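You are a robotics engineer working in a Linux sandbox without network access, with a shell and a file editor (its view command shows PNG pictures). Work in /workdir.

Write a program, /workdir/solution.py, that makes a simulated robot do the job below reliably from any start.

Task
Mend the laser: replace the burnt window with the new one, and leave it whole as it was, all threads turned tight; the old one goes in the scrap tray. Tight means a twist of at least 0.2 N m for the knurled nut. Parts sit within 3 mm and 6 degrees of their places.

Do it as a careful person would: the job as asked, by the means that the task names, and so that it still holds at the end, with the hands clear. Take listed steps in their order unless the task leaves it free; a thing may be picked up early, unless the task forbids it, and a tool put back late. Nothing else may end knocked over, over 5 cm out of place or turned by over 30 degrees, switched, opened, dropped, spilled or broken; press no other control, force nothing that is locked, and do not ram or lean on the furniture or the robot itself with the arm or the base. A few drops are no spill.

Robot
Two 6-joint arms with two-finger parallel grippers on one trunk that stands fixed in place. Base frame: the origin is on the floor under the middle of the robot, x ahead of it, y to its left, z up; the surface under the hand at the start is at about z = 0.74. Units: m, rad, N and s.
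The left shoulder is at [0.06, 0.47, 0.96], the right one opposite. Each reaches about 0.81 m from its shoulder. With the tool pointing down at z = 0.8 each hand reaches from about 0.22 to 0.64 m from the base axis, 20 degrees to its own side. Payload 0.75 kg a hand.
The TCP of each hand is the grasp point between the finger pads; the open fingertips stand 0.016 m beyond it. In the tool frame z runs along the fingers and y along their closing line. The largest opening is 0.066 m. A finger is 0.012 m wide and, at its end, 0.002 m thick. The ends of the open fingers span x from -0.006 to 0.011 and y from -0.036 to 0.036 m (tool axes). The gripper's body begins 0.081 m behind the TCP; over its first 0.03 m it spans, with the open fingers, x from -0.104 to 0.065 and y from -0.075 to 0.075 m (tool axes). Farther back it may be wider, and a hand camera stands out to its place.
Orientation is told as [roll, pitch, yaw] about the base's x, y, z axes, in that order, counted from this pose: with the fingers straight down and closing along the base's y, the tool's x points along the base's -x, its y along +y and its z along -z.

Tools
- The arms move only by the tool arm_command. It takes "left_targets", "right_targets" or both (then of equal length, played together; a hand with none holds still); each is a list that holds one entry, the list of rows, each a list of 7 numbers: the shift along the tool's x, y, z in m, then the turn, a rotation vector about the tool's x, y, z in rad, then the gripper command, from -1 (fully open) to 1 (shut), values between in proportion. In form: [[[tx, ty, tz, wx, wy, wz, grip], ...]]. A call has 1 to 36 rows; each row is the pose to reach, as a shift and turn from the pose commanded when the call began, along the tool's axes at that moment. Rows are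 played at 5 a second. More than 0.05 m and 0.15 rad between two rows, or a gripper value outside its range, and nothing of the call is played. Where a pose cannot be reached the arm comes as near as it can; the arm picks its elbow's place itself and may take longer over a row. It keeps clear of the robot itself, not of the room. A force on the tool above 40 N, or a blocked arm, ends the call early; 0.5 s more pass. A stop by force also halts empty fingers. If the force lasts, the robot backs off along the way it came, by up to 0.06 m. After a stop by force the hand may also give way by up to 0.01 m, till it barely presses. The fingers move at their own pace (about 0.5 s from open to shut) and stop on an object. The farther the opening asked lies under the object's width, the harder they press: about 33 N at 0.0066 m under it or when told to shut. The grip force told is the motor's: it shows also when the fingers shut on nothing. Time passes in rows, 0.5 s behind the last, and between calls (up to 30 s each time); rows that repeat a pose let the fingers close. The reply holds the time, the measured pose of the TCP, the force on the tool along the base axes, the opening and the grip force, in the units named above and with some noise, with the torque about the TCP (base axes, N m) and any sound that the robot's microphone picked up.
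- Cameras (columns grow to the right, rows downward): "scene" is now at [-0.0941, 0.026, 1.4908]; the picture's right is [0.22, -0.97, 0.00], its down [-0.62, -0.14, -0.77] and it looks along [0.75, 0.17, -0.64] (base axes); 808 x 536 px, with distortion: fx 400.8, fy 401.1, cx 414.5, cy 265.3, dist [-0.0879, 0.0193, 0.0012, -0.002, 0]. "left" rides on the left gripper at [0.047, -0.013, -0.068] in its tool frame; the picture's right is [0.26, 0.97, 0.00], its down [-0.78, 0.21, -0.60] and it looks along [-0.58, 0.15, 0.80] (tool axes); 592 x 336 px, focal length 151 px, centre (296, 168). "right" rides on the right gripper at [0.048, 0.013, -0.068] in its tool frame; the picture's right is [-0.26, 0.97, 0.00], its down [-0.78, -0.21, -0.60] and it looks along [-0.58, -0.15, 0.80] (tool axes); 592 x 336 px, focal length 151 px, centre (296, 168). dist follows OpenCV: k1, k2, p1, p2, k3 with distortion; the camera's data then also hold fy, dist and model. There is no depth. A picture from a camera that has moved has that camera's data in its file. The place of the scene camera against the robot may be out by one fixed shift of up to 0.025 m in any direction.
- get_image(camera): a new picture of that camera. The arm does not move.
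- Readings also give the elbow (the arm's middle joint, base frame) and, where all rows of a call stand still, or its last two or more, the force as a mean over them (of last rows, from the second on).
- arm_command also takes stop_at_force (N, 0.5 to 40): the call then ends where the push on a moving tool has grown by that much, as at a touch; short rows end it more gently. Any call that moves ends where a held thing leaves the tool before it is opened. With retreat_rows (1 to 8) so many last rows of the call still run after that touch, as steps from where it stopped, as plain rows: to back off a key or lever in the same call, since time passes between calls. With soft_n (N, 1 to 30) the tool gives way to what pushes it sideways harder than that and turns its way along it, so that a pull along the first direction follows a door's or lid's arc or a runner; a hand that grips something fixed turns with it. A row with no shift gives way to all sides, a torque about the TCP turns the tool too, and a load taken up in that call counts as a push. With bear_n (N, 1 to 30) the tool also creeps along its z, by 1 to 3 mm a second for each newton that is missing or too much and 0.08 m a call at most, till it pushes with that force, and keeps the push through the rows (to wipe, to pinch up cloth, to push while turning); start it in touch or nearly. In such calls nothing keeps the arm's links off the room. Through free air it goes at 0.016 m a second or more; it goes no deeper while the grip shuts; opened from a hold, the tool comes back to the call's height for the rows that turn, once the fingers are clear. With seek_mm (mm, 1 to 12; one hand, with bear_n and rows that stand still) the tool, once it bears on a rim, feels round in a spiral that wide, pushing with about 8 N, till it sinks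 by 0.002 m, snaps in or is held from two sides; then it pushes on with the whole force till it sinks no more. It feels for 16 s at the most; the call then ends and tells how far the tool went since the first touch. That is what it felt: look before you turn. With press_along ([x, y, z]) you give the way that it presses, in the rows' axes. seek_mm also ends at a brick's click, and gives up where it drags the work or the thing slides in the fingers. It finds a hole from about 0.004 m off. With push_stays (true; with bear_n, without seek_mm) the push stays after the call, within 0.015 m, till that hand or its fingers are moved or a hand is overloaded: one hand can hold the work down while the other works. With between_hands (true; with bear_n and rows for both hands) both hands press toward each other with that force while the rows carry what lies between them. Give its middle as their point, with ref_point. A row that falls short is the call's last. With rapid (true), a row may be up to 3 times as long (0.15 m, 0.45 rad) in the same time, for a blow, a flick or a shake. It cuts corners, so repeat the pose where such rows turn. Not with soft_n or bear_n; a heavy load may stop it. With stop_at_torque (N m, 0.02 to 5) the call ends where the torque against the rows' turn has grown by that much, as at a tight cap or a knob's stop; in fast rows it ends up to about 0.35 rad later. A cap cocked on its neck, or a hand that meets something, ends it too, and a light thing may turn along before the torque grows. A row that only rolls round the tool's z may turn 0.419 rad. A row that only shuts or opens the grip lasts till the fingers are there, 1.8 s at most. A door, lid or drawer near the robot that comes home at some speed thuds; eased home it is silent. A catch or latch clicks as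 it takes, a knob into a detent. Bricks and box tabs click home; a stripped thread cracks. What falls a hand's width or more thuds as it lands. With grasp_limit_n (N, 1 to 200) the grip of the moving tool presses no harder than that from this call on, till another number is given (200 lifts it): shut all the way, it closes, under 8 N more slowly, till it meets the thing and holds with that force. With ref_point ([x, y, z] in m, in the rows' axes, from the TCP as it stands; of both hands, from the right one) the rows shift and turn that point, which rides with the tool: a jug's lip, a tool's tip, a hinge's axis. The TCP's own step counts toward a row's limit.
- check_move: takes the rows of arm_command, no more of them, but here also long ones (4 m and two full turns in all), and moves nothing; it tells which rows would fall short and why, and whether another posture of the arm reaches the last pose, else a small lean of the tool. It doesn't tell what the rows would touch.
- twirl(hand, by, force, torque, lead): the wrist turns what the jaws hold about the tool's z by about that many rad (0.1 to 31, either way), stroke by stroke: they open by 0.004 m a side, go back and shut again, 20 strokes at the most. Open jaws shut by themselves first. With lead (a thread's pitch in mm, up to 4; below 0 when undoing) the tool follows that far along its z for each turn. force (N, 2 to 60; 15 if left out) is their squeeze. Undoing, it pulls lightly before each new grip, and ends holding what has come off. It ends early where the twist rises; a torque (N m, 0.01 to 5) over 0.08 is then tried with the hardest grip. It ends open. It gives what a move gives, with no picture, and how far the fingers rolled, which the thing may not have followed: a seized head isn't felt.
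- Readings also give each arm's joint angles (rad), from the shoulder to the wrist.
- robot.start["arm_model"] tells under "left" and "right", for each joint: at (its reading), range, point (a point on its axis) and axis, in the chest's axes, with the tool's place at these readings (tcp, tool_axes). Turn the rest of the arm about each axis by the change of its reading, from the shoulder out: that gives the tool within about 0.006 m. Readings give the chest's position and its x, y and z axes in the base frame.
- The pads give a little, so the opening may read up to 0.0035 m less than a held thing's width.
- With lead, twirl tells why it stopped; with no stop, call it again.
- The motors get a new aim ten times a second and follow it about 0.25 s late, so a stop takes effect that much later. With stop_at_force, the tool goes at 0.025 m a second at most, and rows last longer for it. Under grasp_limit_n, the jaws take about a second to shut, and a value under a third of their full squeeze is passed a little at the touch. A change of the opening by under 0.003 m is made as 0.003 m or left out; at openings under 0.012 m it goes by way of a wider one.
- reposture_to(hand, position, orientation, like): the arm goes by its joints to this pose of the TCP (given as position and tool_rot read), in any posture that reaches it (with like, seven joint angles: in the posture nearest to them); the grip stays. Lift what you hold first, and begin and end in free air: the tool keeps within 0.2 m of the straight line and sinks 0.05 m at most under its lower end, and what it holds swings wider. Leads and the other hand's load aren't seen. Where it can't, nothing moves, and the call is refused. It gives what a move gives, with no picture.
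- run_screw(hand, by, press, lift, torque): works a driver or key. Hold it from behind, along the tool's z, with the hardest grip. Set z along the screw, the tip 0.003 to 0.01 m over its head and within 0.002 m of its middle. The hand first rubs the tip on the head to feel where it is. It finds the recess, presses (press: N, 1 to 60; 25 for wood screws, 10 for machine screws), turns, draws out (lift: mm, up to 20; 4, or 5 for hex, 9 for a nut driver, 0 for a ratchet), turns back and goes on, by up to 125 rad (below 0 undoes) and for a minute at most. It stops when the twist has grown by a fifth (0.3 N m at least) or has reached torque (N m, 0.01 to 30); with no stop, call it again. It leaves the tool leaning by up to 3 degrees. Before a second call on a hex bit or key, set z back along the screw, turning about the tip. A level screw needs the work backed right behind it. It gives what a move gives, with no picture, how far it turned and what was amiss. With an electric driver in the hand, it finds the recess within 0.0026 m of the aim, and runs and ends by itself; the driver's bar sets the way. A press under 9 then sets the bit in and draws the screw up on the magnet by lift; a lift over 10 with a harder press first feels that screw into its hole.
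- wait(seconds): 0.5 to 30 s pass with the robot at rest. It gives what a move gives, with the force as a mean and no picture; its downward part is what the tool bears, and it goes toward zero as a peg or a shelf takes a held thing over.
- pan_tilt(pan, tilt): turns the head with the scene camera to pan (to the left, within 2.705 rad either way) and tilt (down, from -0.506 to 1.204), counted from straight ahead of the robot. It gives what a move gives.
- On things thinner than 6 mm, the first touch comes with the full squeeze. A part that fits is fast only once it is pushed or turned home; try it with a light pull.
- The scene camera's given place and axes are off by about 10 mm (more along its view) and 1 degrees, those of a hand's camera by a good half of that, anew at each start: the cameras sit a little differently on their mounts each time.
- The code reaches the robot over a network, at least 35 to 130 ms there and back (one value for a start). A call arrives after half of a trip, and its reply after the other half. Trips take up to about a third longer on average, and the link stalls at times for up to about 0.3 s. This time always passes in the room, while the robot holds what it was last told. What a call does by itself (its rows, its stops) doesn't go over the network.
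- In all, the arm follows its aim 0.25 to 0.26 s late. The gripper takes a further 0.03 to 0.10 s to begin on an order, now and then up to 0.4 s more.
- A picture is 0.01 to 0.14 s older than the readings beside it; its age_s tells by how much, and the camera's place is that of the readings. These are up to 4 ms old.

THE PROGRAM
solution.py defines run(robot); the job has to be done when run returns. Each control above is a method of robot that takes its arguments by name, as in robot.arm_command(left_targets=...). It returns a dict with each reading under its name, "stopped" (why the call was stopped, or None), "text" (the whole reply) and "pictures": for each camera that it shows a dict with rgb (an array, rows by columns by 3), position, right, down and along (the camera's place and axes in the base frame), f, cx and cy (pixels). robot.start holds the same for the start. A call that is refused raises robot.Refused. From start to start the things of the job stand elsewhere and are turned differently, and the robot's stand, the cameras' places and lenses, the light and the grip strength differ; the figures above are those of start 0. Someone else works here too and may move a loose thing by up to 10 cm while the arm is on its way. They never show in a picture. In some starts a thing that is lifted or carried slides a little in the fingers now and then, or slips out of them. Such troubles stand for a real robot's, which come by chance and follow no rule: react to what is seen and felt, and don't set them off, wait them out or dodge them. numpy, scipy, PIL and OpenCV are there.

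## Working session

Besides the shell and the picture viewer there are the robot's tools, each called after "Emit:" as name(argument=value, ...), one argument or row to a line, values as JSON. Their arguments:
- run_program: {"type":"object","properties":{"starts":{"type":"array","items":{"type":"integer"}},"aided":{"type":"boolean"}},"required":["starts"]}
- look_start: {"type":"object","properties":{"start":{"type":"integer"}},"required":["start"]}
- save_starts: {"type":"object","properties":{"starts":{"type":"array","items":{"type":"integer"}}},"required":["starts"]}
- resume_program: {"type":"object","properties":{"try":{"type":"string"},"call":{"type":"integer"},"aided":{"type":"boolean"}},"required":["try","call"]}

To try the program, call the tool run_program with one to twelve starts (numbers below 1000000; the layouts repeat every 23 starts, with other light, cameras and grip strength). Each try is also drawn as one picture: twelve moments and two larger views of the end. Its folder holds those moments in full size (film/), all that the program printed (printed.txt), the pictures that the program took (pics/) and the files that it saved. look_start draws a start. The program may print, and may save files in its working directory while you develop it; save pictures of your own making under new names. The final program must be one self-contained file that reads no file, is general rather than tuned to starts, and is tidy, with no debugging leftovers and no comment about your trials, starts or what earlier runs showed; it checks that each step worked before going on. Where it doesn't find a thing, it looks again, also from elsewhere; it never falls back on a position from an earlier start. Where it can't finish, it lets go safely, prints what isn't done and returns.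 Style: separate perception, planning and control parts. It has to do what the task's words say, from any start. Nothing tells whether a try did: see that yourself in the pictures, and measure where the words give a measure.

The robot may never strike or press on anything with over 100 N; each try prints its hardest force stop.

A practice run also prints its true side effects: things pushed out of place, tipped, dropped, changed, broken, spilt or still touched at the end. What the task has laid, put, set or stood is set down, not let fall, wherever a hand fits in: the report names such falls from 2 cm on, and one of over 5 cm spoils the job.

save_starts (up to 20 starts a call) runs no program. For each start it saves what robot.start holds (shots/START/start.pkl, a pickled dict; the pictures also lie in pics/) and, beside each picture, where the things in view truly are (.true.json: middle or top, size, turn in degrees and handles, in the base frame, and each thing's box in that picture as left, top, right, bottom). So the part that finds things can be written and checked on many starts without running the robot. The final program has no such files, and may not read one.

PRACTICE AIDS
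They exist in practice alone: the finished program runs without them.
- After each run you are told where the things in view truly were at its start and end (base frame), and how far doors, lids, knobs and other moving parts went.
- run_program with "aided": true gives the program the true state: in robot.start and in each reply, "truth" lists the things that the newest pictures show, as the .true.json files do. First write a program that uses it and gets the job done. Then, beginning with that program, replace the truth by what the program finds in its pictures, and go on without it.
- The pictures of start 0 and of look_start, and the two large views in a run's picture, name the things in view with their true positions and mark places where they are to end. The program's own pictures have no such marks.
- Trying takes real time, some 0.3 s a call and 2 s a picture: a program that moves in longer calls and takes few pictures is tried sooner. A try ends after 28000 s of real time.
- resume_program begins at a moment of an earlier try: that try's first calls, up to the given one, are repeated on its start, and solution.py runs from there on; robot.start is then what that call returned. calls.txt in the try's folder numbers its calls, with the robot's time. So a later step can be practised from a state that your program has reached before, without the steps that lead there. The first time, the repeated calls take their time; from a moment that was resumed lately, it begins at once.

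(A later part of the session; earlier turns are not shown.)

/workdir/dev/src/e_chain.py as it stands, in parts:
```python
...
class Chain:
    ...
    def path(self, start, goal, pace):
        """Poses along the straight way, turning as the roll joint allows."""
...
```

```bash
cd /workdir; ls dev dev/src; wc -l dev/src/*.py dev/*.py
```

```text
dev:
Ts.pkl
cams6.pkl
dbg.py
exp1.py
exp2.py
exp3.py
fing.pkl
fing.py
fing2.py
fr.py
fr2.py
fr3.py
g.pkl
geo1.py
geo2.py
geo3.py
he.py
kin.py
lib0.py
mk.sh
mont.py
mount.pkl
pnp0.py
src
st.py
t1.py
trk.py
x0.py
x1.py
zoom.py

dev/src:
a_geom.py
b_model.py
c_view.py
e_chain.py
f_arm.py
  172 dev/src/a_geom.py
   61 dev/src/b_model.py
  206 dev/src/c_view.py
  109 dev/src/e_chain.py
  154 dev/src/f_arm.py
   34 dev/dbg.py
    8 dev/exp1.py
   14 dev/exp2.py
   20 dev/exp3.py
   19 dev/fing.py
   54 dev/fing2.py
   16 dev/fr.py
   20 dev/fr2.py
   13 dev/fr3.py
   48 dev/geo1.py
   24 dev/geo2.py
   17 dev/geo3.py
   19 dev/he.py
   24 dev/kin.py
   45 dev/lib0.py
   18 dev/mont.py
   26 dev/pnp0.py
    1 dev/st.py
   24 dev/t1.py
   89 dev/trk.py
   43 dev/x0.py
   12 dev/x1.py
   16 dev/zoom.py
 1306 total
```

```bash
cd /workdir; cat dev/src/a_geom.py dev/src/b_model.py dev/src/c_view.py
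```

```text
import cv2
import numpy as np
from scipy.spatial import ConvexHull
from scipy.spatial.transform import Rotation

MM = 0.001
DEG = np.pi / 180
UP = np.array([0.0, 0.0, 1.0])
TOOL_DOWN = np.diag([-1.0, 1.0, -1.0])


class Trouble(Exception):
    """A step did not work out."""


# ======================================================================
# Geometry
# ======================================================================

def turn(vector):
    return Rotation.from_rotvec(vector).as_matrix()


def turn_of(matrix):
    return Rotation.from_matrix(matrix).as_rotvec()


def pose(place=(0, 0, 0), axes=np.eye(3)):
    out = np.eye(4)
    out[:3, :3], out[:3, 3] = axes, place
    return out


def level_pose(place, yaw=0.0):
    return pose(place, turn(UP * yaw))


def inverse(T):
    return pose(-T[:3, :3].T @ T[:3, 3], T[:3, :3].T)


def carry(T, points):
    return np.asarray(points, float) @ T[:3, :3].T + T[:3, 3]


def shifted(T, by):
    return pose(T[:3, 3] + by, T[:3, :3])


def gap(T, goal):
    """The shift and the turn that lead from one pose to another."""
    return goal[:3, 3] - T[:3, 3], turn_of(goal[:3, :3] @ T[:3, :3].T)


def nearest_turn(matrix):
    u, _, v = np.linalg.svd(matrix)
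    return u @ v


def yaw_of(T):
    return np.arctan2(T[1, 0], T[0, 0])


def tilt_of(T):
    return np.arccos(np.clip(T[2, 2], -1, 1))


def unit(vector):
    return np.asarray(vector, float) / max(np.linalg.norm(vector), 1e-12)


def wrap(angle, period=2 * np.pi):
    return (angle + period / 2) % period - period / 2


def line_marks(start, end, count):
    """Points along a straight edge, with their tangents."""
    start, end = np.array(start, float), np.array(end, float)
    share = (np.arange(count) + 0.5) / count
    return start + share[:, None] * (end - start), np.tile(unit(end - start), (count, 1))


def ring_marks(centre, radius, count):
    """Points around a level circle, with their tangents."""
    angle = (np.arange(count) + 0.5) * 2 * np.pi / count
    cos, sin = np.cos(angle), np.sin(angle)
    return np.array(centre) + radius * np.c_[cos, sin, 0 * cos], np.c_[-sin, cos, 0 * cos]


class Hull:
    """A convex solid that hides what lies behind it; margin swells it."""

    def __init__(self, corners, margin):
        self.planes = np.unique(ConvexHull(corners).equations.round(7), axis=0)
        self.planes[:, 3] -= margin

    def marks(self, eye):
        return []

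    def hides(self, eye, points):
        rate = (points - eye) @ self.planes[:, :3].T
        rate = np.where(abs(rate) < 1e-12, 1e-12, rate)
        cut = -(self.planes[:, :3] @ eye + self.planes[:, 3]) / rate
        enter = np.where(rate < 0, cut, 0).max(axis=1)
        leave = np.where(rate > 0, cut, 1).min(axis=1)
        return np.maximum(enter, 0) < np.minimum(leave, 1)


class Box(Hull):
    """A box about the z axis, with so many marks on its x, y and z edges."""

    def __init__(self, half_x, half_y, low, high, counts=(12, 26, 3)):
        bounds = [(-half_x, half_x), (-half_y, half_y), (low, high)]
        corners = np.array(np.meshgrid(*bounds, indexing="ij")).reshape(3, -1).T
        super().__init__(corners, -0.3 * MM)
        self.edges = [line_marks(corners[i], corners[i + bit], count)
                      for bit, count in zip((4, 2, 1), counts) for i in range(8)
                      if count and not i & bit]

    def marks(self, eye):
        return self.edges


class Cone:
    """An upright cylinder or cut cone."""

    def __init__(self, centre, low, high, radius, top_radius=None, counts=(28, 6)):
        self.centre, self.low, self.high = np.array(centre, float), low, high
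        self.radius, self.top_radius = radius, top_radius or radius
        self.slope = (self.top_radius - radius) / (high - low)
        self.counts = counts

    def marks(self, eye):
        out = [ring_marks((*self.centre, self.low), self.radius, self.counts[0]),
               ring_marks((*self.centre, self.high), self.top_radius, self.counts[0])]
        away = eye[:2] - self.centre
        cos = (self.radius + self.slope * (eye[2] - self.low)) / max(np.linalg.norm(away), 1e-6)
        if abs(cos) < 1:
            for angle in np.arctan2(away[1], away[0]) + np.arccos(cos) * np.array([-1, 1]):
                way = np.array([np.cos(angle), np.sin(angle)])
                out.append(line_marks((*self.centre + self.radius * way, self.low),
                                      (*self.centre + self.top_radius * way, self.high),
                                      self.counts[1]))
        return out

    def hides(self, eye, points):
        skin = 0.3 * MM
        ray = points - eye
        rise = np.where(abs(ray[:, 2]) < 1e-9, 1e-9, ray[:, 2])
        ends = np.sort(np.clip((np.array([[self.low + skin], [self.high - skin]]) - eye[2]) / rise, 0, 1), 0)
        radius = self.radius - skin + self.slope * (eye[2] - self.low)
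        away = eye[:2] - self.centre
        a = (ray[:, :2] ** 2).sum(axis=1) - (self.slope * rise) ** 2
        b = ray[:, :2] @ away - radius * self.slope * rise
        at = np.vstack([ends, np.clip(-b / np.maximum(a, 1e-12), *ends)])
        inside = (a * at ** 2 + 2 * b * at + away @ away - radius ** 2).min(axis=0) < 0
        return inside & (ends[1] > ends[0])


class Drawing:
    """Edges on a surface: holes, labels."""

    def __init__(self, *edges):
        self.edges = list(edges)

    def marks(self, eye):
        return self.edges

    def hides(self, eye, points):
        return np.zeros(len(points), bool)


# ======================================================================
# What the things look like. Each has its origin in the middle of its
# underside, z up and y along its length.
# ======================================================================

TABLE_Z = 0.74
STUD_Y = 48 * MM
BODY_TOP = 80 * MM
STUD_TOP = 125 * MM
PLATE_X, PLATE_Y = 22 * MM, 60 * MM
NUT_NECK, NUT_HEIGHT, NUT_RADIUS = 13 * MM, 25.6 * MM, 12.7 * MM


def plate_shape(thickness, *extras):
    holes = [ring_marks((0, y, thickness), 4 * MM, 10) for y in (-STUD_Y, STUD_Y)]
    return [Box(PLATE_X, PLATE_Y, 0, thickness), Drawing(*holes), *extras]


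def body_shape():
    label = np.array([(-25.5, -43.4, 43.4), (-25.5, 43.4, 43.4), (-25.5, 43.4, 69.8), (-25.5, -43.4, 69.8)]) * MM
    shape = [Box(49.2 * MM, 84.2 * MM, 0, 9.6 * MM, (24, 36, 0)),
             Box(25.4 * MM, 60.3 * MM, 9.6 * MM, BODY_TOP, (12, 26, 12)),
             Box(35.3 * MM, 44.4 * MM, 9.6 * MM, 35.6 * MM, (14, 14, 3)),
             Drawing(*[line_marks(label[i - 1], label[i], (5, 20)[i % 2]) for i in range(4)])]
    shape += [Cone((x * 38.2 * MM, y * 75 * MM), 9.6 * MM, 14.8 * MM, 4.2 * MM, counts=(8, 1))
              for x in (-1, 1) for y in (-1, 1)]
    return shape


BODY = body_shape()
WINDOW = plate_shape(13 * MM)
BLOCK = plate_shape(14.8 * MM)
NOZZLE = plate_shape(7.2 * MM, Cone((0, 0), 7.2 * MM, 35.2 * MM, 16 * MM, 6.7 * MM))
NUT = [Cone((0, 0), 0, NUT_NECK, 6.7 * MM, counts=(12, 4)),
       Cone((0, 0), NUT_NECK, NUT_HEIGHT, NUT_RADIUS, counts=(36, 6))]

# A finger in the tool frame, y counted outward from its pad: the two corners
# of its end, then points on its far edge and on its back.
FINGER = np.array([(8.3, 0.5, 16.5), (-1.3, 0.1, 15.3), (-25.6, 6.7, -51.8), (18.7, 25.8, -37.9)]) * MM
FINGER_BLADE = np.vstack([FINGER, np.array([(18.7, 2, -37.9), (-25.6, 30, -51.8)]) * MM])
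FINGER_ROOT = np.array([(x, y, z) for y in (3, 31) for x, z in
                        ((16, -30), (25, -36), (25, -50), (5, -85), (-30, -85), (-27, -52))]) * MM


def finger_shape(opening):
    return [Hull((part + (0, opening / 2, 0)) * (1, side, 1), 1.2 * MM)
            for part in (FINGER_BLADE, FINGER_ROOT) for side in (-1, 1)]


def finger_marks(opening):
    """Marks on the fingers' outline; the tangents run with the dark side on one hand."""
    edges = []
    for side in (-1, 1):
        corner = (FINGER + (0, opening / 2, 0)) * (1, side, 1)
        for i, j, count, begin, end in ((0, 1, 5, 0.2, 0.8), (1, 2, 24, 0.04, 0.9), (3, 0, 16, 0.3, 0.95)):
            run = corner[j] - corner[i]
            points, tangents = line_marks(corner[i] + begin * run, corner[i] + end * run, count)
            edges.append((points, tangents * side))
    return [np.vstack(part) for part in zip(*edges)]


# ======================================================================
# Perception: fitting shapes to the edges in a picture
# ======================================================================

def camera_pose(picture):
    return pose(picture["position"], nearest_turn(np.array([picture["right"], picture["down"], picture["along"]]).T))


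class View:
    """One picture, the pose of its camera and the things known to block its sight."""

    def __init__(self, picture, camera, screens=()):
        self.rgb = np.asarray(picture["rgb"])
        self.camera, self.screens = camera, list(screens)
        self.focal = np.array([picture["f"], picture.get("fy", picture["f"])], float)
        self.centre = np.array([picture["cx"], picture["cy"]]) - 0.5
        self.warp = np.array(picture.get("dist", np.zeros(5)), float)
        self.size = np.array(self.rgb.shape[1::-1])
        level = max(np.percentile(self.rgb[::4, ::4].mean(axis=2), 80), 30.0)
        self.tone = cv2.GaussianBlur(np.sqrt(self.rgb.astype(np.float32) * np.float32(0.6 / level) + 0.01), (0, 0), 0.6)
        self._ridges = None

    def pixels(self, points):
        """Where points of the camera frame show."""
        flat = points[..., :2] / np.maximum(points[..., 2:], 1e-4)
        if self.warp.any():
            k1, k2, p1, p2, k3 = self.warp
            x, y = np.clip(flat[..., 0], -3, 3), np.clip(flat[..., 1], -3, 3)
            r2 = x * x + y * y
            swell = 1 + r2 * (k1 + r2 * (k2 + r2 * k3))
            flat = np.stack([x * swell + 2 * p1 * x * y + p2 * (r2 + 2 * x * x),
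                             y * swell + p1 * (r2 + 2 * y * y) + 2 * p2 * x * y], -1)
        return flat * self.focal + self.centre

    def project(self, points):
        return self.pixels(carry(inverse(self.camera), points))

    def normals(self, points, tangents):
        run = self.pixels(points + 1e-5 * tangents) - self.pixels(points)
        run /= np.linalg.norm(run, axis=-1, keepdims=True) + 1e-15
        return np.stack([-run[..., 1], run[..., 0]], -1)

    def shows(self, points, screens=()):
        """Which points are in the picture and behind nothing."""
        eye = self.camera[:3, 3]
        local = carry(inverse(self.camera), points)
        at = self.pixels(local)
        clear = (local[:, 2] > 0.01) & (at > 3).all(axis=1) & (at < self.size - 4).all(axis=1)
        for shape, T in self.screens + list(screens):
            back = inverse(T)
            for solid in shape:
                clear[clear] = ~solid.hides(carry(back, eye), carry(back, points[clear]))
        return clear

    def marks(self, things):
        """The edge points of (shape, pose) pairs that can be seen, with their tangents."""
        points, tangents = [], []
        for shape, T in things:
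            eye = carry(inverse(T), self.camera[:3, 3])
            for edge in (edge for solid in shape for edge in solid.marks(eye)):
                points.append(carry(T, edge[0]))
                tangents.append(edge[1] @ T[:3, :3].T)
        points, tangents = np.vstack(points), np.vstack(tangents)
        clear = self.shows(points, things)
        return points[clear], tangents[clear]

    def edges_across(self, at, normals, reach, rising=False):
        """Offsets and strengths of the edges along each normal; rising keeps dark-to-light ones."""
        steps = np.arange(-reach - 0.5, reach + 0.6, 0.5)
        along = np.c_[-normals[:, 1], normals[:, 0]]
        profile = 0
        for side in (-1, 0, 1):
            grid = (at[:, None] + steps[:, None] * normals[:, None] + side * along[:, None]).astype(np.float32)
            profile = profile + cv2.remap(self.tone, grid[..., 0], grid[..., 1], cv2.INTER_LINEAR,
                                          borderMode=cv2.BORDER_REPLICATE)
        slope = (profile[:, 2:] - profile[:, :-2]) / 3
        slope = slope.mean(axis=2) if rising else np.linalg.norm(slope, axis=2)
        before, peak, after = slope[:, :-2], slope[:, 1:-1], slope[:, 2:]
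        found = (peak > before) & (peak >= after) & (peak > 0.015)
        offset = steps[2:-2] + 0.25 * (before - after) / np.minimum(before - 2 * peak + after, -1e-9)
        return np.where(found, offset, 1e3), np.where(found, np.minimum(peak / 0.06, 1), 0)

    def ridges(self):
        """Blurred edge strength for eight directions of the normal."""
        if self._ridges is None:
            dx, dy = (cv2.Sobel(self.tone, cv2.CV_32F, *order, scale=1 / 8) for order in ((1, 0), (0, 1)))
            xx, xy, yy = (dx * dx).sum(axis=2), (dx * dy).sum(axis=2), (dy * dy).sum(axis=2)
            strength = np.clip((np.sqrt(xx + yy) - 0.012) / 0.04, 0, 1)
            angle = np.arctan2(2 * xy, xx - yy) / 2
            self._ridges = np.array([cv2.GaussianBlur(strength * np.cos(angle - k * np.pi / 8) ** 16, (0, 0), 2.0)
                                     for k in range(8)])
        return self._ridges


class Fit:
    """Slides a rigid group of things until its edges lie on those of a view.

    The group turns about and shifts along the axes of pivot; doubt holds the
    standard deviations of those three turns and three shifts. Afterwards
    motion is the correction found, score the share of marks that met an edge
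    and count the number of marks in sight.
    """

    NOISE_PX = 2.0

    def __init__(self, view, things, pivot, doubt, tries=4):
        self.view, self.things, self.pivot = view, things, pivot
        self.doubt = np.array(doubt, float)
        self.motion, self.score, self.count = np.eye(4), 0.0, 0
        self.spread = self.doubt
        trials = [self._refine(start, (2.5, 1.8, 1.2)) for start in self._starts(tries)]
        trials = [trial for trial in trials if trial]
        best = trials and self._refine(max(trials, key=self._merit)[0], (1.2, 0.9, 0.8))
        if best:
            self.change, self.score, self.count, self.spread = best
            self.motion = self._motion(self.change)

    def _motion(self, change):
        return self.pivot @ pose(change[3:], turn(change[:3])) @ inverse(self.pivot)

    def _merit(self, trial):
        return trial[1] - 0.004 * ((trial[0] / self.doubt) ** 2).sum()

    def _marks(self, change):
        motion = self._motion(change)
        return self.view.marks([(shape, motion @ T) for shape, T in self.things])

    def _starts(self, tries):
        """The prior guess, and the best distinct ones of many guesses around it."""
        starts = [np.zeros(6)]
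        points, tangents = self._marks(starts[0])
        if tries < 2 or len(points) < 12:
            return starts
        view, dice = self.view, np.random.default_rng(1)
        few = dice.permutation(len(points))[:160]
        to_camera = inverse(view.camera)
        normals = view.normals(carry(to_camera, points[few]), tangents[few] @ to_camera[:3, :3].T)
        layer = np.round(np.arctan2(normals[:, 1], normals[:, 0]) * 8 / np.pi).astype(int) % 8
        local = carry(inverse(self.pivot), points[few])
        guesses = dice.normal(size=(400 * tries, 6)) * self.doubt * 1.2
        for narrowing in (0.35, 0.15, 0):
            moved = local @ turn(guesses[:, :3]).transpose(0, 2, 1) + guesses[:, None, 3:]
            at = view.pixels(carry(to_camera @ self.pivot, moved))
            cell = np.clip(np.round(at), 0, view.size - 1).astype(int)
            merit = view.ridges()[layer, cell[..., 1], cell[..., 0]].mean(axis=1)
            order = np.argsort(0.001 * ((guesses / self.doubt) ** 2).sum(axis=1) - merit)
            if narrowing:
                kept = guesses[order[:10 * tries]]
                spawn = np.repeat(kept, 20, axis=0)
                guesses = np.vstack([kept, spawn + dice.normal(size=spawn.shape) * self.doubt * narrowing])
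        chosen = []
        for i in order[:40 * tries]:
            if len(chosen) < tries and all(np.linalg.norm(at[i] - at[j], axis=1).mean() > 2.5 for j in chosen):
                chosen.append(i)
        return starts + list(guesses[chosen])

    def _edges(self, at, normals, reach):
        return self.view.edges_across(at, normals, reach)

    def _refine(self, change, widths):
        view, to_camera = self.view, inverse(self.view.camera)
        axes = to_camera[:3, :3] @ self.pivot[:3, :3]
        prior = np.diag(self.doubt ** -2.0)
        for width in widths:
            points, tangents = self._marks(change)
            if len(points) < 12:
                return None
            points = carry(to_camera, points)
            normals = view.normals(points, tangents @ to_camera[:3, :3].T)
            offset, strength = self._edges(view.pixels(points), normals, np.ceil(2.5 * width + 1))
            depth = points[:, 2:]
            pull = view.focal[0] / depth * np.c_[normals, -(normals * points[:, :2]).sum(axis=1)[:, None] / depth]
            lever = points - carry(to_camera @ self.pivot, change[3:])
            slopes = np.c_[np.cross(lever, pull) @ axes, pull @ axes]
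            step = np.zeros(6)
            for _ in range(4):
                miss = offset - (slopes @ step)[:, None]
                vote = strength * np.exp(-0.5 * (miss / width) ** 2)
                total = vote.sum(axis=1)
                weighted = slopes.T * (total / (total + 0.2) / self.NOISE_PX ** 2)
                stiffness = weighted @ slopes + prior
                mean_miss = (vote * miss).sum(axis=1) / (total + 1e-9)
                step += np.linalg.solve(stiffness, weighted @ mean_miss - prior @ (change + step))
            change = change + step
        return change, vote.max(axis=1).mean(), len(points), np.sqrt(np.diag(np.linalg.inv(stiffness)))


class FingerFit(Fit):
    """Fits the outline of the dark fingers, with the tool frame as the world."""

    NOISE_PX = 1.0

    def __init__(self, view, opening, doubt):
        self.outline = finger_marks(opening)
        super().__init__(view, [], view.camera, doubt, tries=6)

    def _marks(self, change):
        motion = self._motion(change)
        points, tangents = carry(motion, self.outline[0]), self.outline[1] @ motion[:3, :3].T
        clear = self.view.shows(points)
        return points[clear], tangents[clear]

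    def _edges(self, at, normals, reach):
        return self.view.edges_across(at, normals, reach, rising=True)
```

```bash
cd /workdir; cat dev/src/e_chain.py dev/src/f_arm.py; cat dev/mk.sh dev/dbg.py dev/x0.py dev/x1.py
```

```text
# ======================================================================
# Planning: what an arm can reach
# ======================================================================

BASE, SHOULDER, ELBOW, ROLL = 0, 1, 2, 5
HAND_LENGTH = 0.1997
FULL_OPENING = 66 * MM


def hand_pose(place, yaw, lean=(0, 0, 0)):
    return pose(place, turn(lean) @ turn(UP * yaw) @ TOOL_DOWN)


def heading(T):
    """Splits a tool's orientation into its yaw and its lean."""
    axis = np.cross(UP, -T[:3, 2])
    lean = unit(axis) * np.arctan2(np.linalg.norm(axis), -T[2, 2])
    return yaw_of(turn(-lean) @ T[:3, :3] @ TOOL_DOWN), lean


def wrist_of(T):
    return T[:3, 3] - HAND_LENGTH * T[:3, 2]


class Chain:
    """The six turning joints of one arm, as the robot describes them."""

    JOINTS = [0, 1, 3, 4, 5, 6]
    REACH = 0.603

    def __init__(self, start, side):
        model = start["arm_model"][side]
        chest = pose(start["chest position"], np.array(start["chest axes"]).T)
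        self.rest = np.array(model["at"])[self.JOINTS]
        self.range = np.array(model["range"])[self.JOINTS]
        self.points = carry(chest, np.array(model["point"])[self.JOINTS])
        self.axes = np.array([unit(chest[:3, :3] @ model["axis"][j]) for j in self.JOINTS])
        self.home = chest @ pose(model["tcp"], nearest_turn(np.array(model["tool_axes"]).T))
        self.shoulder, self.sign = self.points[SHOULDER], 1 if side == "left" else -1

    def tool(self, angles):
        """The tool's pose, and how it shifts and turns with each joint."""
        T, axes, points = np.eye(4), [], []
        for axis, point, spin in zip(self.axes, self.points, turn(self.axes * (angles - self.rest)[:, None])):
            axes.append(T[:3, :3] @ axis)
            points.append(carry(T, point))
            T = T @ pose(point - spin @ point, spin)
        T = T @ self.home
        return T, np.vstack([np.cross(axes, T[:3, 3] - np.array(points)).T, np.array(axes).T])

    def solve(self, goal, angles):
        """The joint angles for a pose, in the posture of the given ones."""
        for _ in range(40):
            T, rates = self.tool(angles)
            miss = np.concatenate(gap(T, goal))
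            if abs(miss).max() < 1e-5:
                break
            step = np.linalg.solve(rates.T @ rates + 1e-6 * np.eye(6), rates.T @ miss)
            angles = angles + step / max(1, abs(step).max() / 0.25)
            angles[ELBOW] = max(angles[ELBOW], 0.3)
        return angles

    def with_shoulder(self, angles, shoulder):
        """The same place of the tool from another shoulder angle, at the cost of a slight tilt."""
        rates = self.tool(angles)[1] * np.array([1, 1, 1, 0.02, 0.02, 0.02])[:, None]
        change = shoulder - angles[SHOULDER]
        others = np.linalg.lstsq(np.delete(rates, SHOULDER, axis=1), -rates[:, SHOULDER] * change, rcond=None)[0]
        return angles + np.insert(others, SHOULDER, change)

    def stretch(self, T):
        return np.linalg.norm(wrist_of(T) - self.shoulder)

    def bearing(self, T):
        away = wrist_of(T) - self.shoulder
        return np.arctan2(-self.sign * away[1], away[0])

    def roll(self, T):
        return wrap(self.bearing(T) + self.sign * heading(T)[0])

    def within_reach(self, T):
        """Leans a pose about its TCP until the wrist can be there."""
        for _ in range(6):
            excess = self.stretch(T) - self.REACH
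            if excess < 1e-5:
                break
            axis = np.cross(T[:3, 2], unit(wrist_of(T) - self.shoulder))
            T = pose(T[:3, 3], turn(axis * excess / HAND_LENGTH / max(axis @ axis, 0.2)) @ T[:3, :3])
        return T

    def reaches(self, T, stretch=0.59):
        """Whether a pose leaves every joint some room."""
        if not 0.2 < self.stretch(T) < stretch or abs(self.roll(T)) > 2.85:
            return False
        angles = self.solve(T, np.array([self.bearing(T), 0.6, 1.2, 0.0, 1.3, self.roll(T)]))
        room = np.minimum(angles - self.range[:, 0], self.range[:, 1] - angles)
        return bool((room > (0.1, 0.04, 0.1, 0.1, 0.1, 0.12)).all())

    def path(self, start, goal, pace):
        """Poses along the straight way, turning as the roll joint allows."""
        (yaw0, lean0), (yaw1, lean1) = heading(start), heading(goal)
        swing = wrap(yaw1 - yaw0)
        needed = self.sign * (self.roll(goal) - self.roll(start) - self.bearing(goal) + self.bearing(start))
        swing += 2 * np.pi * np.round((needed - swing) / (2 * np.pi))
        shift = goal[:3, 3] - start[:3, 3]
        count = int(max(np.linalg.norm(shift) / pace, abs(swing) / 0.13, np.linalg.norm(lean1 - lean0) / 0.1)) + 1
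        return [hand_pose(start[:3, 3] + s * shift, yaw0 + s * swing, lean0 + s * (lean1 - lean0))
                for s in np.arange(1, count + 1) / count]


# ======================================================================
# Control: one arm
# ======================================================================

# How fast each joint's lag is learnt: in free air, on the studs, against a stop.
FREE = np.array([0.5, 0.7, 0.5, 0.5, 0.5, 0.5])
GUIDED = np.array([0.0, 0.7, 0.5, 0.0, 0.0, 0.0])
BLOCKED = np.zeros(6)


def grip_for(opening):
    return float(np.clip(1 - 2 * opening / FULL_OPENING, -1, 1))


class Arm:
    """Moves a hand to true poses in spite of soft, sticking joints.

    The motors' readings differ from the truth by twist and offset, which
    sightings keep up to date. Each joint is ordered ahead of its aim by the lag
    it has shown. The shoulder sticks over a wide band: it gets one lead for
    rising and one for sinking, and stays put while the others do the fine work.
    """

    STAY = 0.007

    def __init__(self, robot, side):
        self.robot, self.side, self.chain = robot, side, Chain(robot.start, side)
        self.twist, self.offset = np.eye(3), np.zeros(3)
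        self.mount, self.grip = None, -1.0
        self.lag, self.leads = np.array([0, 0, 0.01, 0.002, -0.008, 0]), np.array([-0.042, 0.006])
        self._note(robot.start)
        self.order, self.aim = self.angles, self.angles

    def _note(self, reply):
        def value(name):
            return np.array(reply[f"{self.side}_{name}"], float)
        self.reading = pose(value("position"), Rotation.from_euler("xyz", value("tool_rot")).as_matrix() @ TOOL_DOWN)
        self.angles = self.chain.solve(self.reading, value("joint angles")[Chain.JOINTS])
        self.opening, self.force = float(value("width")), value("wrist_force")
        self.torque = value("wrist_torque")

    def anchor(self):
        """Makes the commanded pose a known one."""
        self._note(self.robot.reposture_to(
            hand=self.side, position=self.reading[:3, 3].tolist(),
            orientation=Rotation.from_matrix(self.reading[:3, :3] @ TOOL_DOWN).as_euler("xyz").tolist(),
            like=np.insert(self.order, 2, 0.0).tolist()))

    def picture(self):
        return self.robot.get_image(camera=self.side)["pictures"][self.side]

    # ---- readings and truth

    @property
    def tool(self):
        return self.as_true(self.reading)

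    def as_true(self, T):
        return pose(T[:3, 3] + self.offset, self.twist @ T[:3, :3])

    def as_read(self, T):
        return pose(T[:3, 3] - self.offset, self.twist.T @ T[:3, :3])

    def believe(self, tool):
        """Takes tool as the true pose at the present readings."""
        self.twist = tool[:3, :3] @ self.reading[:3, :3].T
        self.offset = tool[:3, 3] - self.reading[:3, 3]

    def reaches(self, T, **limits):
        return self.chain.reaches(self.as_read(T), **limits)

    # ---- joint orders

    def _play(self, orders, grips, **options):
        """Sends joint orders as rows of allowed length; tells whether all were played."""
        rows, last = [], self.order
        for order, grip in zip(orders, grips):
            order = np.clip(order, self.chain.range[:, 0] + 0.005, self.chain.range[:, 1] - 0.005)
            shift, spin = gap(self.chain.tool(last)[0], self.chain.tool(order)[0])
            only_roll = not (order - last)[:ROLL].any()
            count = int(max(np.linalg.norm(shift) / 0.045, np.linalg.norm(spin) / (0.41 if only_roll else 0.145))) + 1
            rows += [(last + (order - last) * (i + 1) / count, grip) for i in range(count)]
            last = order
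        while rows:
            count = next((i for i, row in enumerate(rows[:36]) if abs(row[0] - self.order).sum() > 4.5), 36)
            batch, rows = rows[:count], rows[count:]
            back = inverse(self.chain.tool(self.order)[0])
            steps = [(back @ self.chain.tool(order)[0], grip) for order, grip in batch]
            targets = [[float(v) for v in (*T[:3, 3], *turn_of(T[:3, :3]), grip)] for T, grip in steps]
            reply = self.robot.arm_command(**{f"{self.side}_targets": [targets]}, **options)
            self._note(reply)
            self.order, self.grip = batch[-1]
            if reply["stopped"] or "out of reach" in reply["text"]:
                self.order = self.aim = self.angles
                if "torque" not in (reply["stopped"] or ""):
                    raise Trouble(f"the {self.side} arm did not get through")
                return False
        return True

    def _follow(self, poses, learn):
        aims = [self.aim]
        for T in poses:
            aims.append(self.chain.solve(self.chain.within_reach(T), aims[-1]))
        aims = np.array(aims[1:])
        shoulder, orders, lead = self.angles[SHOULDER], [], None
        if abs(aims[:, SHOULDER] - shoulder).max() < self.STAY:
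            aims = np.array([self.chain.with_shoulder(aim, shoulder) for aim in aims])
        for aim in aims:
            if abs(aim[SHOULDER] - shoulder) > 0.002:
                lead, shoulder = int(aim[SHOULDER] > shoulder), aim[SHOULDER]
            orders.append(aim + self.lag)
            orders[-1][SHOULDER] += self.leads.mean() if lead is None else self.leads[lead]
        slack = orders[0][SHOULDER] - aims[0][SHOULDER] + self.angles[SHOULDER] - self.order[SHOULDER]
        if lead is not None and abs(slack) > 0.015:
            orders.insert(0, self.order + 0.85 * slack * np.eye(6)[SHOULDER])
        self._play(orders, [self.grip] * len(orders))
        self.aim = aims[-1]
        trail = learn * np.clip(self.aim - self.angles, -0.02, 0.02)
        self.lag = np.clip(self.lag + trail, -0.06, 0.06) * (np.arange(6) != SHOULDER)
        if lead is not None:
            self.leads[lead] += trail[SHOULDER]
            band = np.clip(self.leads[1] - self.leads[0], 0.035, 0.065)
            self.leads = np.clip(self.leads[lead] + band * (np.arange(2) - lead), -0.12, 0.04)

    # ---- moves

    def glide(self, goal, pace=0.03, learn=FREE):
        """Goes straight to a true pose."""
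        start = self.chain.tool(self.aim)[0]
        self._follow(self.chain.path(start, self.as_read(goal), pace), learn)

    def settle(self, goal, near=1.0 * MM, height=1.5 * MM, level=1.0 * DEG, rounds=8):
        """Repeats the aim until the readings show the hand there."""
        goal = self.as_true(self.chain.within_reach(self.as_read(goal)))
        for left in range(rounds, -1, -1):
            shift, spin = gap(self.tool, goal)
            if np.linalg.norm(shift[:2]) < near and abs(shift[2]) < height and np.linalg.norm(spin) < level:
                return True
            if left:
                self.glide(goal, pace=0.01)
        return False

    def open_to(self, opening, **options):
        self._play([self.order] * 2, [grip_for(opening)] * 2, **options)

    def spin(self, by, opening, step=0.4, **options):
        """Sets the jaws, then rolls the hand about its own axis, clockwise as seen from behind."""
        count = int(abs(by) / step) + 1
        change = -self.chain.sign * by * np.eye(6)[ROLL]
        self.aim = self.aim + change
        orders = [self.order + change * i / count for i in range(count + 1)]
        return self._play(orders, [grip_for(opening)] * len(orders), **options)


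#!/bin/bash
# usage: mk.sh [extra files...]  -> solution.py
cd /workdir; cat dev/src/*.py "$@" > solution.py; python3 -m py_compile solution.py
import pickle, time
np.set_printoptions(precision=1, suppress=True, linewidth=220)
LOGF = open('log.txt', 'w')
def log(*a):
    print(*a, file=LOGF); LOGF.flush()
PICS = []
class Spy:
    def __init__(s, robot):
        s._r = robot; s.start = robot.start; s.Refused = robot.Refused; s.n = 0; s.last = robot.start; s.truth = robot.start.get('truth')
    def __getattr__(s, name):
        f = getattr(s._r, name)
        def call(**k):
            s.n += 1
            try: r = f(**k)
            except Exception as e:
                log(f'#{s.n} {name} REFUSED', e); raise
            if r.get('truth'): s.truth = r['truth']
            if name == 'get_image':
                log(f'#{s.n} image', k['camera'])
                PICS.append(dict(n=s.n, cam=k['camera'], pic={a: b for a, b in r['pictures'][k['camera']].items() if a != 'rgb'}, read={a: b for a, b in s.last.items() if a not in ('pictures', 'text', 'truth')}, truth=r.get('truth')))
                pickle.dump(PICS, open('pics.pkl', 'wb'))
                return r
            if 'left_position' not in r:
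                log(f'#{s.n} {name}', r['text'][:300]); return r
            s.last = r
            side = k.get('hand') or ('right' if 'right_targets' in k else 'left')
            o = {a: b for a, b in k.items() if not a.endswith('targets') and a != 'hand'}
            rows = k.get(side + '_targets')
            mv = '' if not rows else f'{len(rows[0])}r {np.array(rows[0][-1][:3])*1000} g{rows[0][-1][6]:.2f}'
            extra = [l for l in r['text'].split('\n') if l and not l.startswith(('time_s', 'left_', 'right_', 'chest', 'head', 'left joints', 'right joints', 'stopped', 'stops so far'))]
            g = lambda n: np.array(r[f'{side}_{n}'])
            log(f"#{s.n} t{r['time_s']:.0f} {name[:3]} {side[0]} {mv} {o or ''} p{g('position')*1000} r{np.degrees(g('tool_rot'))} F{g('wrist_force')} T{(g('wrist_torque')*100).round()} w{g('width')*1000:.1f} gf{g('gripper_force')}", r['stopped'] or '', extra or '')
            return r
        return call
h = np.pi/2
TIP = 16*MM
def calibrate(arm):
    arm.glide(hand_pose((0.30, arm.chain.sign*0.30, 1.0), 0))
    arm.glide(hand_pose((0.32, arm.chain.sign*0.25, 0.86), 0, (0, 0.25, 0)))
    pic = arm.picture()
    v = View(pic, inverse(arm.reading) @ camera_pose(pic))
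    f = FingerFit(v, arm.opening, [.006]*3+[.004, .004, .01])
    arm.mount = inverse(f.motion) @ v.camera
    log('mount', f.score, arm.mount[:3, 3]*1000)
    arm.glide(hand_pose((0.32, arm.chain.sign*0.25, 0.96), 0))
def view(arm, screens=()):
    T = arm.tool
    return View(arm.picture(), T @ arm.mount, [(finger_shape(max(arm.opening,0)), T), *screens])
def sight(arm, things, doubt=(.05, .008), tries=8, screens=()):
    T = arm.tool; v = view(arm, screens)
    f = Fit(v, things, pose(T[:3, 3]), [doubt[0]]*3+[doubt[1]]*3, tries=tries)
    arm.believe(inverse(f.motion) @ T)
    log('  sight', round(f.score, 2), f.count, 'twist', turn_of(arm.twist)/DEG, 'offset', arm.offset*1000)
def find(arm, shape, T, doubt, tries=4, screens=()):
    f = Fit(view(arm, screens), [(shape, T)], T, doubt, tries)
    log('  find', round(f.score, 2), f.count, 'change', f.change[:3]/DEG, f.change[3:]*1000, 'spread', f.spread[:3]/DEG, f.spread[3:]*1000, 'at', (f.motion@T)[:3, 3]*1000)
    return f.motion @ T
def laser_of(robot):
    c = [t['centre'] for t in robot.start['truth'] if t['name'] == 'copper nozzle'][0]
    return pose((c[0], c[1], TABLE_Z))
def stack(O, n=3, nuts=(-1, 1)):
    return [(BODY, O), (WINDOW, shifted(O, UP*.08)), (BLOCK, shifted(O, UP*.093)), (NOZZLE, shifted(O, UP*.1078))][:n+1]+[(NUT, shifted(O, (0, y*STUD_Y, .115))) for y in nuts]
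def go(arm, goal, pace=.015, **k):
    arm.glide(goal, pace); n = arm.robot.n; ok = arm.settle(goal, **k); m = gap(arm.tool, goal); log('  go', ok, arm.robot.n-n, m[0]*1000, m[1]/DEG, 'lag', arm.lag*1000, arm.leads*1000)
def tru(robot, name):
    return [(t['centre'], t['yaw'], t['tilt']) for t in robot.truth if t['name'] == name and 'centre' in t]
def plates(robot):
    log('   ', [(t['name'][:4], (np.array(t['centre'])*1000).round().tolist(), t['yaw'], t['tilt']) for t in robot.truth if t['name'] in ('copper nozzle', 'air jet block', 'burnt window', 'new window')])
def at_tip(p, yaw, lean):
    return hand_pose(p, yaw, lean) @ pose((-.0035, 0, -.016))
def dump(robot, *arms):
    open(f'state{robot.n}.py', 'w').write('STATE='+repr([{k: np.array(getattr(a, k)).tolist() for k in 'mount twist offset order aim lag leads grip'.split()} for a in arms])+'\n')
def restore(robot):
    arms = Arm(robot, 'left'), Arm(robot, 'right')
    for a, s in zip(arms, STATE):
        for k, v in s.items(): setattr(a, k, np.array(v) if k != 'grip' else v)
    return arms
def run(robot):
    robot = Spy(robot)
    L, R = Arm(robot, 'left'), Arm(robot, 'right')
    L.anchor(); R.anchor()
    R.glide(hand_pose((0.30, -0.36, 1.0), 0))
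    rng = np.random.default_rng(0)
    for c, yaw, lean in (((0.33, -0.06, 0.88), h, (-.25, 0, 0)), ((0.31, 0.25, 0.80), h, (-.25, 0, 0)), ((0.33, -0.02, 0.90), -h, (0, 0, 0))):
        T = hand_pose(c, yaw, lean); go(L, shifted(T, UP*.08), .03)
        for dz in (.03, .01, .004, 0, .004, .008, .014, .02, .03, .04, .03, .02, .01, 0):
            L.glide(shifted(T, UP*dz), .005); m = gap(L.tool, shifted(T, UP*dz)); log('  step', dz, m[0]*1000, m[1]/DEG, L.lag*1000, L.leads*1000)
        for k in range(6): go(L, shifted(T, rng.uniform(-1, 1, 3)*.015))
        L.glide(shifted(T, UP*.08))
```

View /workdir/start0/pics/000_scene.png

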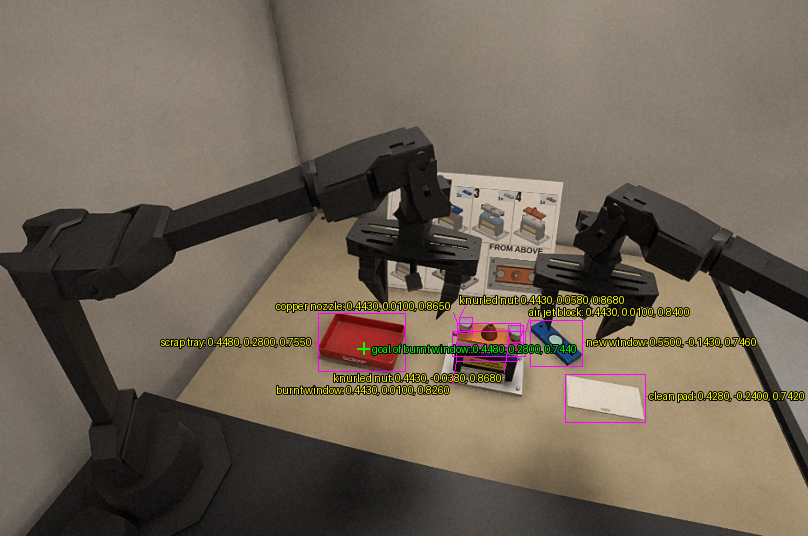

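```bash
cd /workdir; ls runs; ls runs/017*; ls runs/014* runs/014*/pics; python3 -c "
import json
d=json.load(open('shots/0/pics/000_scene.true.json')) if __import__('os').path.exists('shots/0/pics/000_scene.true.json') else None
print(d)
"; ls shots/0 shots/0/pics
```

```text
002_start1
004_start0
005_start0
006_start0
006_start1
006_start12
006_start2
006_start3
006_start7
007_start0
007_start7
008_start0
009_start0
010_start0
011_start0
012_start0
013_start0
014_start0
015_start0
016_start0
016_start30
016_start41
016_start7
017_start7
calls.txt
film
film.png
log.txt
pics
printed.txt
solution.py
runs/014_start0:
calls.txt
film
film.png
log.txt
pics
pics.pkl
printed.txt
solution.py
state60.py

runs/014_start0/pics:
196_left.json
196_left.png
201_left.json
201_left.png
203_left.json
203_left.png
205_left.json
205_left.png
207_left.json
207_left.png
209_left.json
209_left.png
212_left.json
212_left.png
214_left.json
214_left.png
216_left.json
216_left.png
244_left.json
244_left.png
254_left.json
254_left.png
256_scene.json
256_scene.png
{'time_s': 0.0, 'things': [{'name': 'new window', 'centre': [0.55, -0.143, 0.746], 'size': [0.12, 0.044, 0.013], 'yaw': 44.0, 'tilt': 0, 'foot_top_z': [0.74, 0.753], 'box': [530, 320, 582, 366]}, {'name': 'air jet block', 'centre': [0.443, 0.01, 0.84], 'size': [0.142, 0.044, 0.014], 'yaw': -90.0, 'tilt': 0, 'foot_top_z': [0.833, 0.847], 'box': [452, 331, 525, 356]}, {'name': 'copper nozzle', 'centre': [0.443, 0.01, 0.865], 'size': [0.12, 0.044, 0.036], 'yaw': -90.0, 'tilt': 0, 'foot_top_z': [0.847, 0.883], 'box': [457, 323, 520, 352]}, {'name': 'knurled nut', 'centre': [0.443, 0.058, 0.868], 'size': [0.026, 0.026, 0.026], 'yaw': -90.0, 'tilt': 0, 'foot_top_z': [0.855, 0.881], 'box': [459, 317, 472, 333]}, {'name': 'knurled nut', 'centre':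 [0.443, -0.038, 0.868], 'size': [0.026, 0.026, 0.026], 'yaw': -90.0, 'tilt': 0, 'foot_top_z': [0.855, 0.881], 'box': [508, 325, 523, 342]}, {'name': 'burnt window', 'centre': [0.443, 0.01, 0.826], 'size': [0.12, 0.044, 0.013], 'yaw': -90.0, 'tilt': 0, 'foot_top_z': [0.82, 0.833], 'box': [456, 344, 517, 361]}, {'name': 'scrap tray', 'top': [0.448, 0.28, 0.744], 'size': [0.16, 0.1], 'yaw': -90.0}, {'name': 'clean pad', 'centre': [0.428, -0.24, 0.742], 'size': [0.15, 0.074, 0.004], 'yaw': -90.0, 'tilt': 0, 'foot_top_z': [0.74, 0.744], 'box': [565, 374, 645, 422]}, {'name': 'scrap tray', 'centre': [0.448, 0.28, 0.755], 'size': [0.17, 0.11, 0.03], 'yaw': -90.0, 'tilt': 0, 'foot_top_z': [0.74, 0.77], 'box': [318, 313, 405, 371]}]}
shots/0:
pics
start.pkl

shots/0/pics:
000_left.json
000_left.png
000_left.true.json
000_right.json
000_right.png
000_right.true.json
000_scene.json
000_scene.png
000_scene.true.json
```

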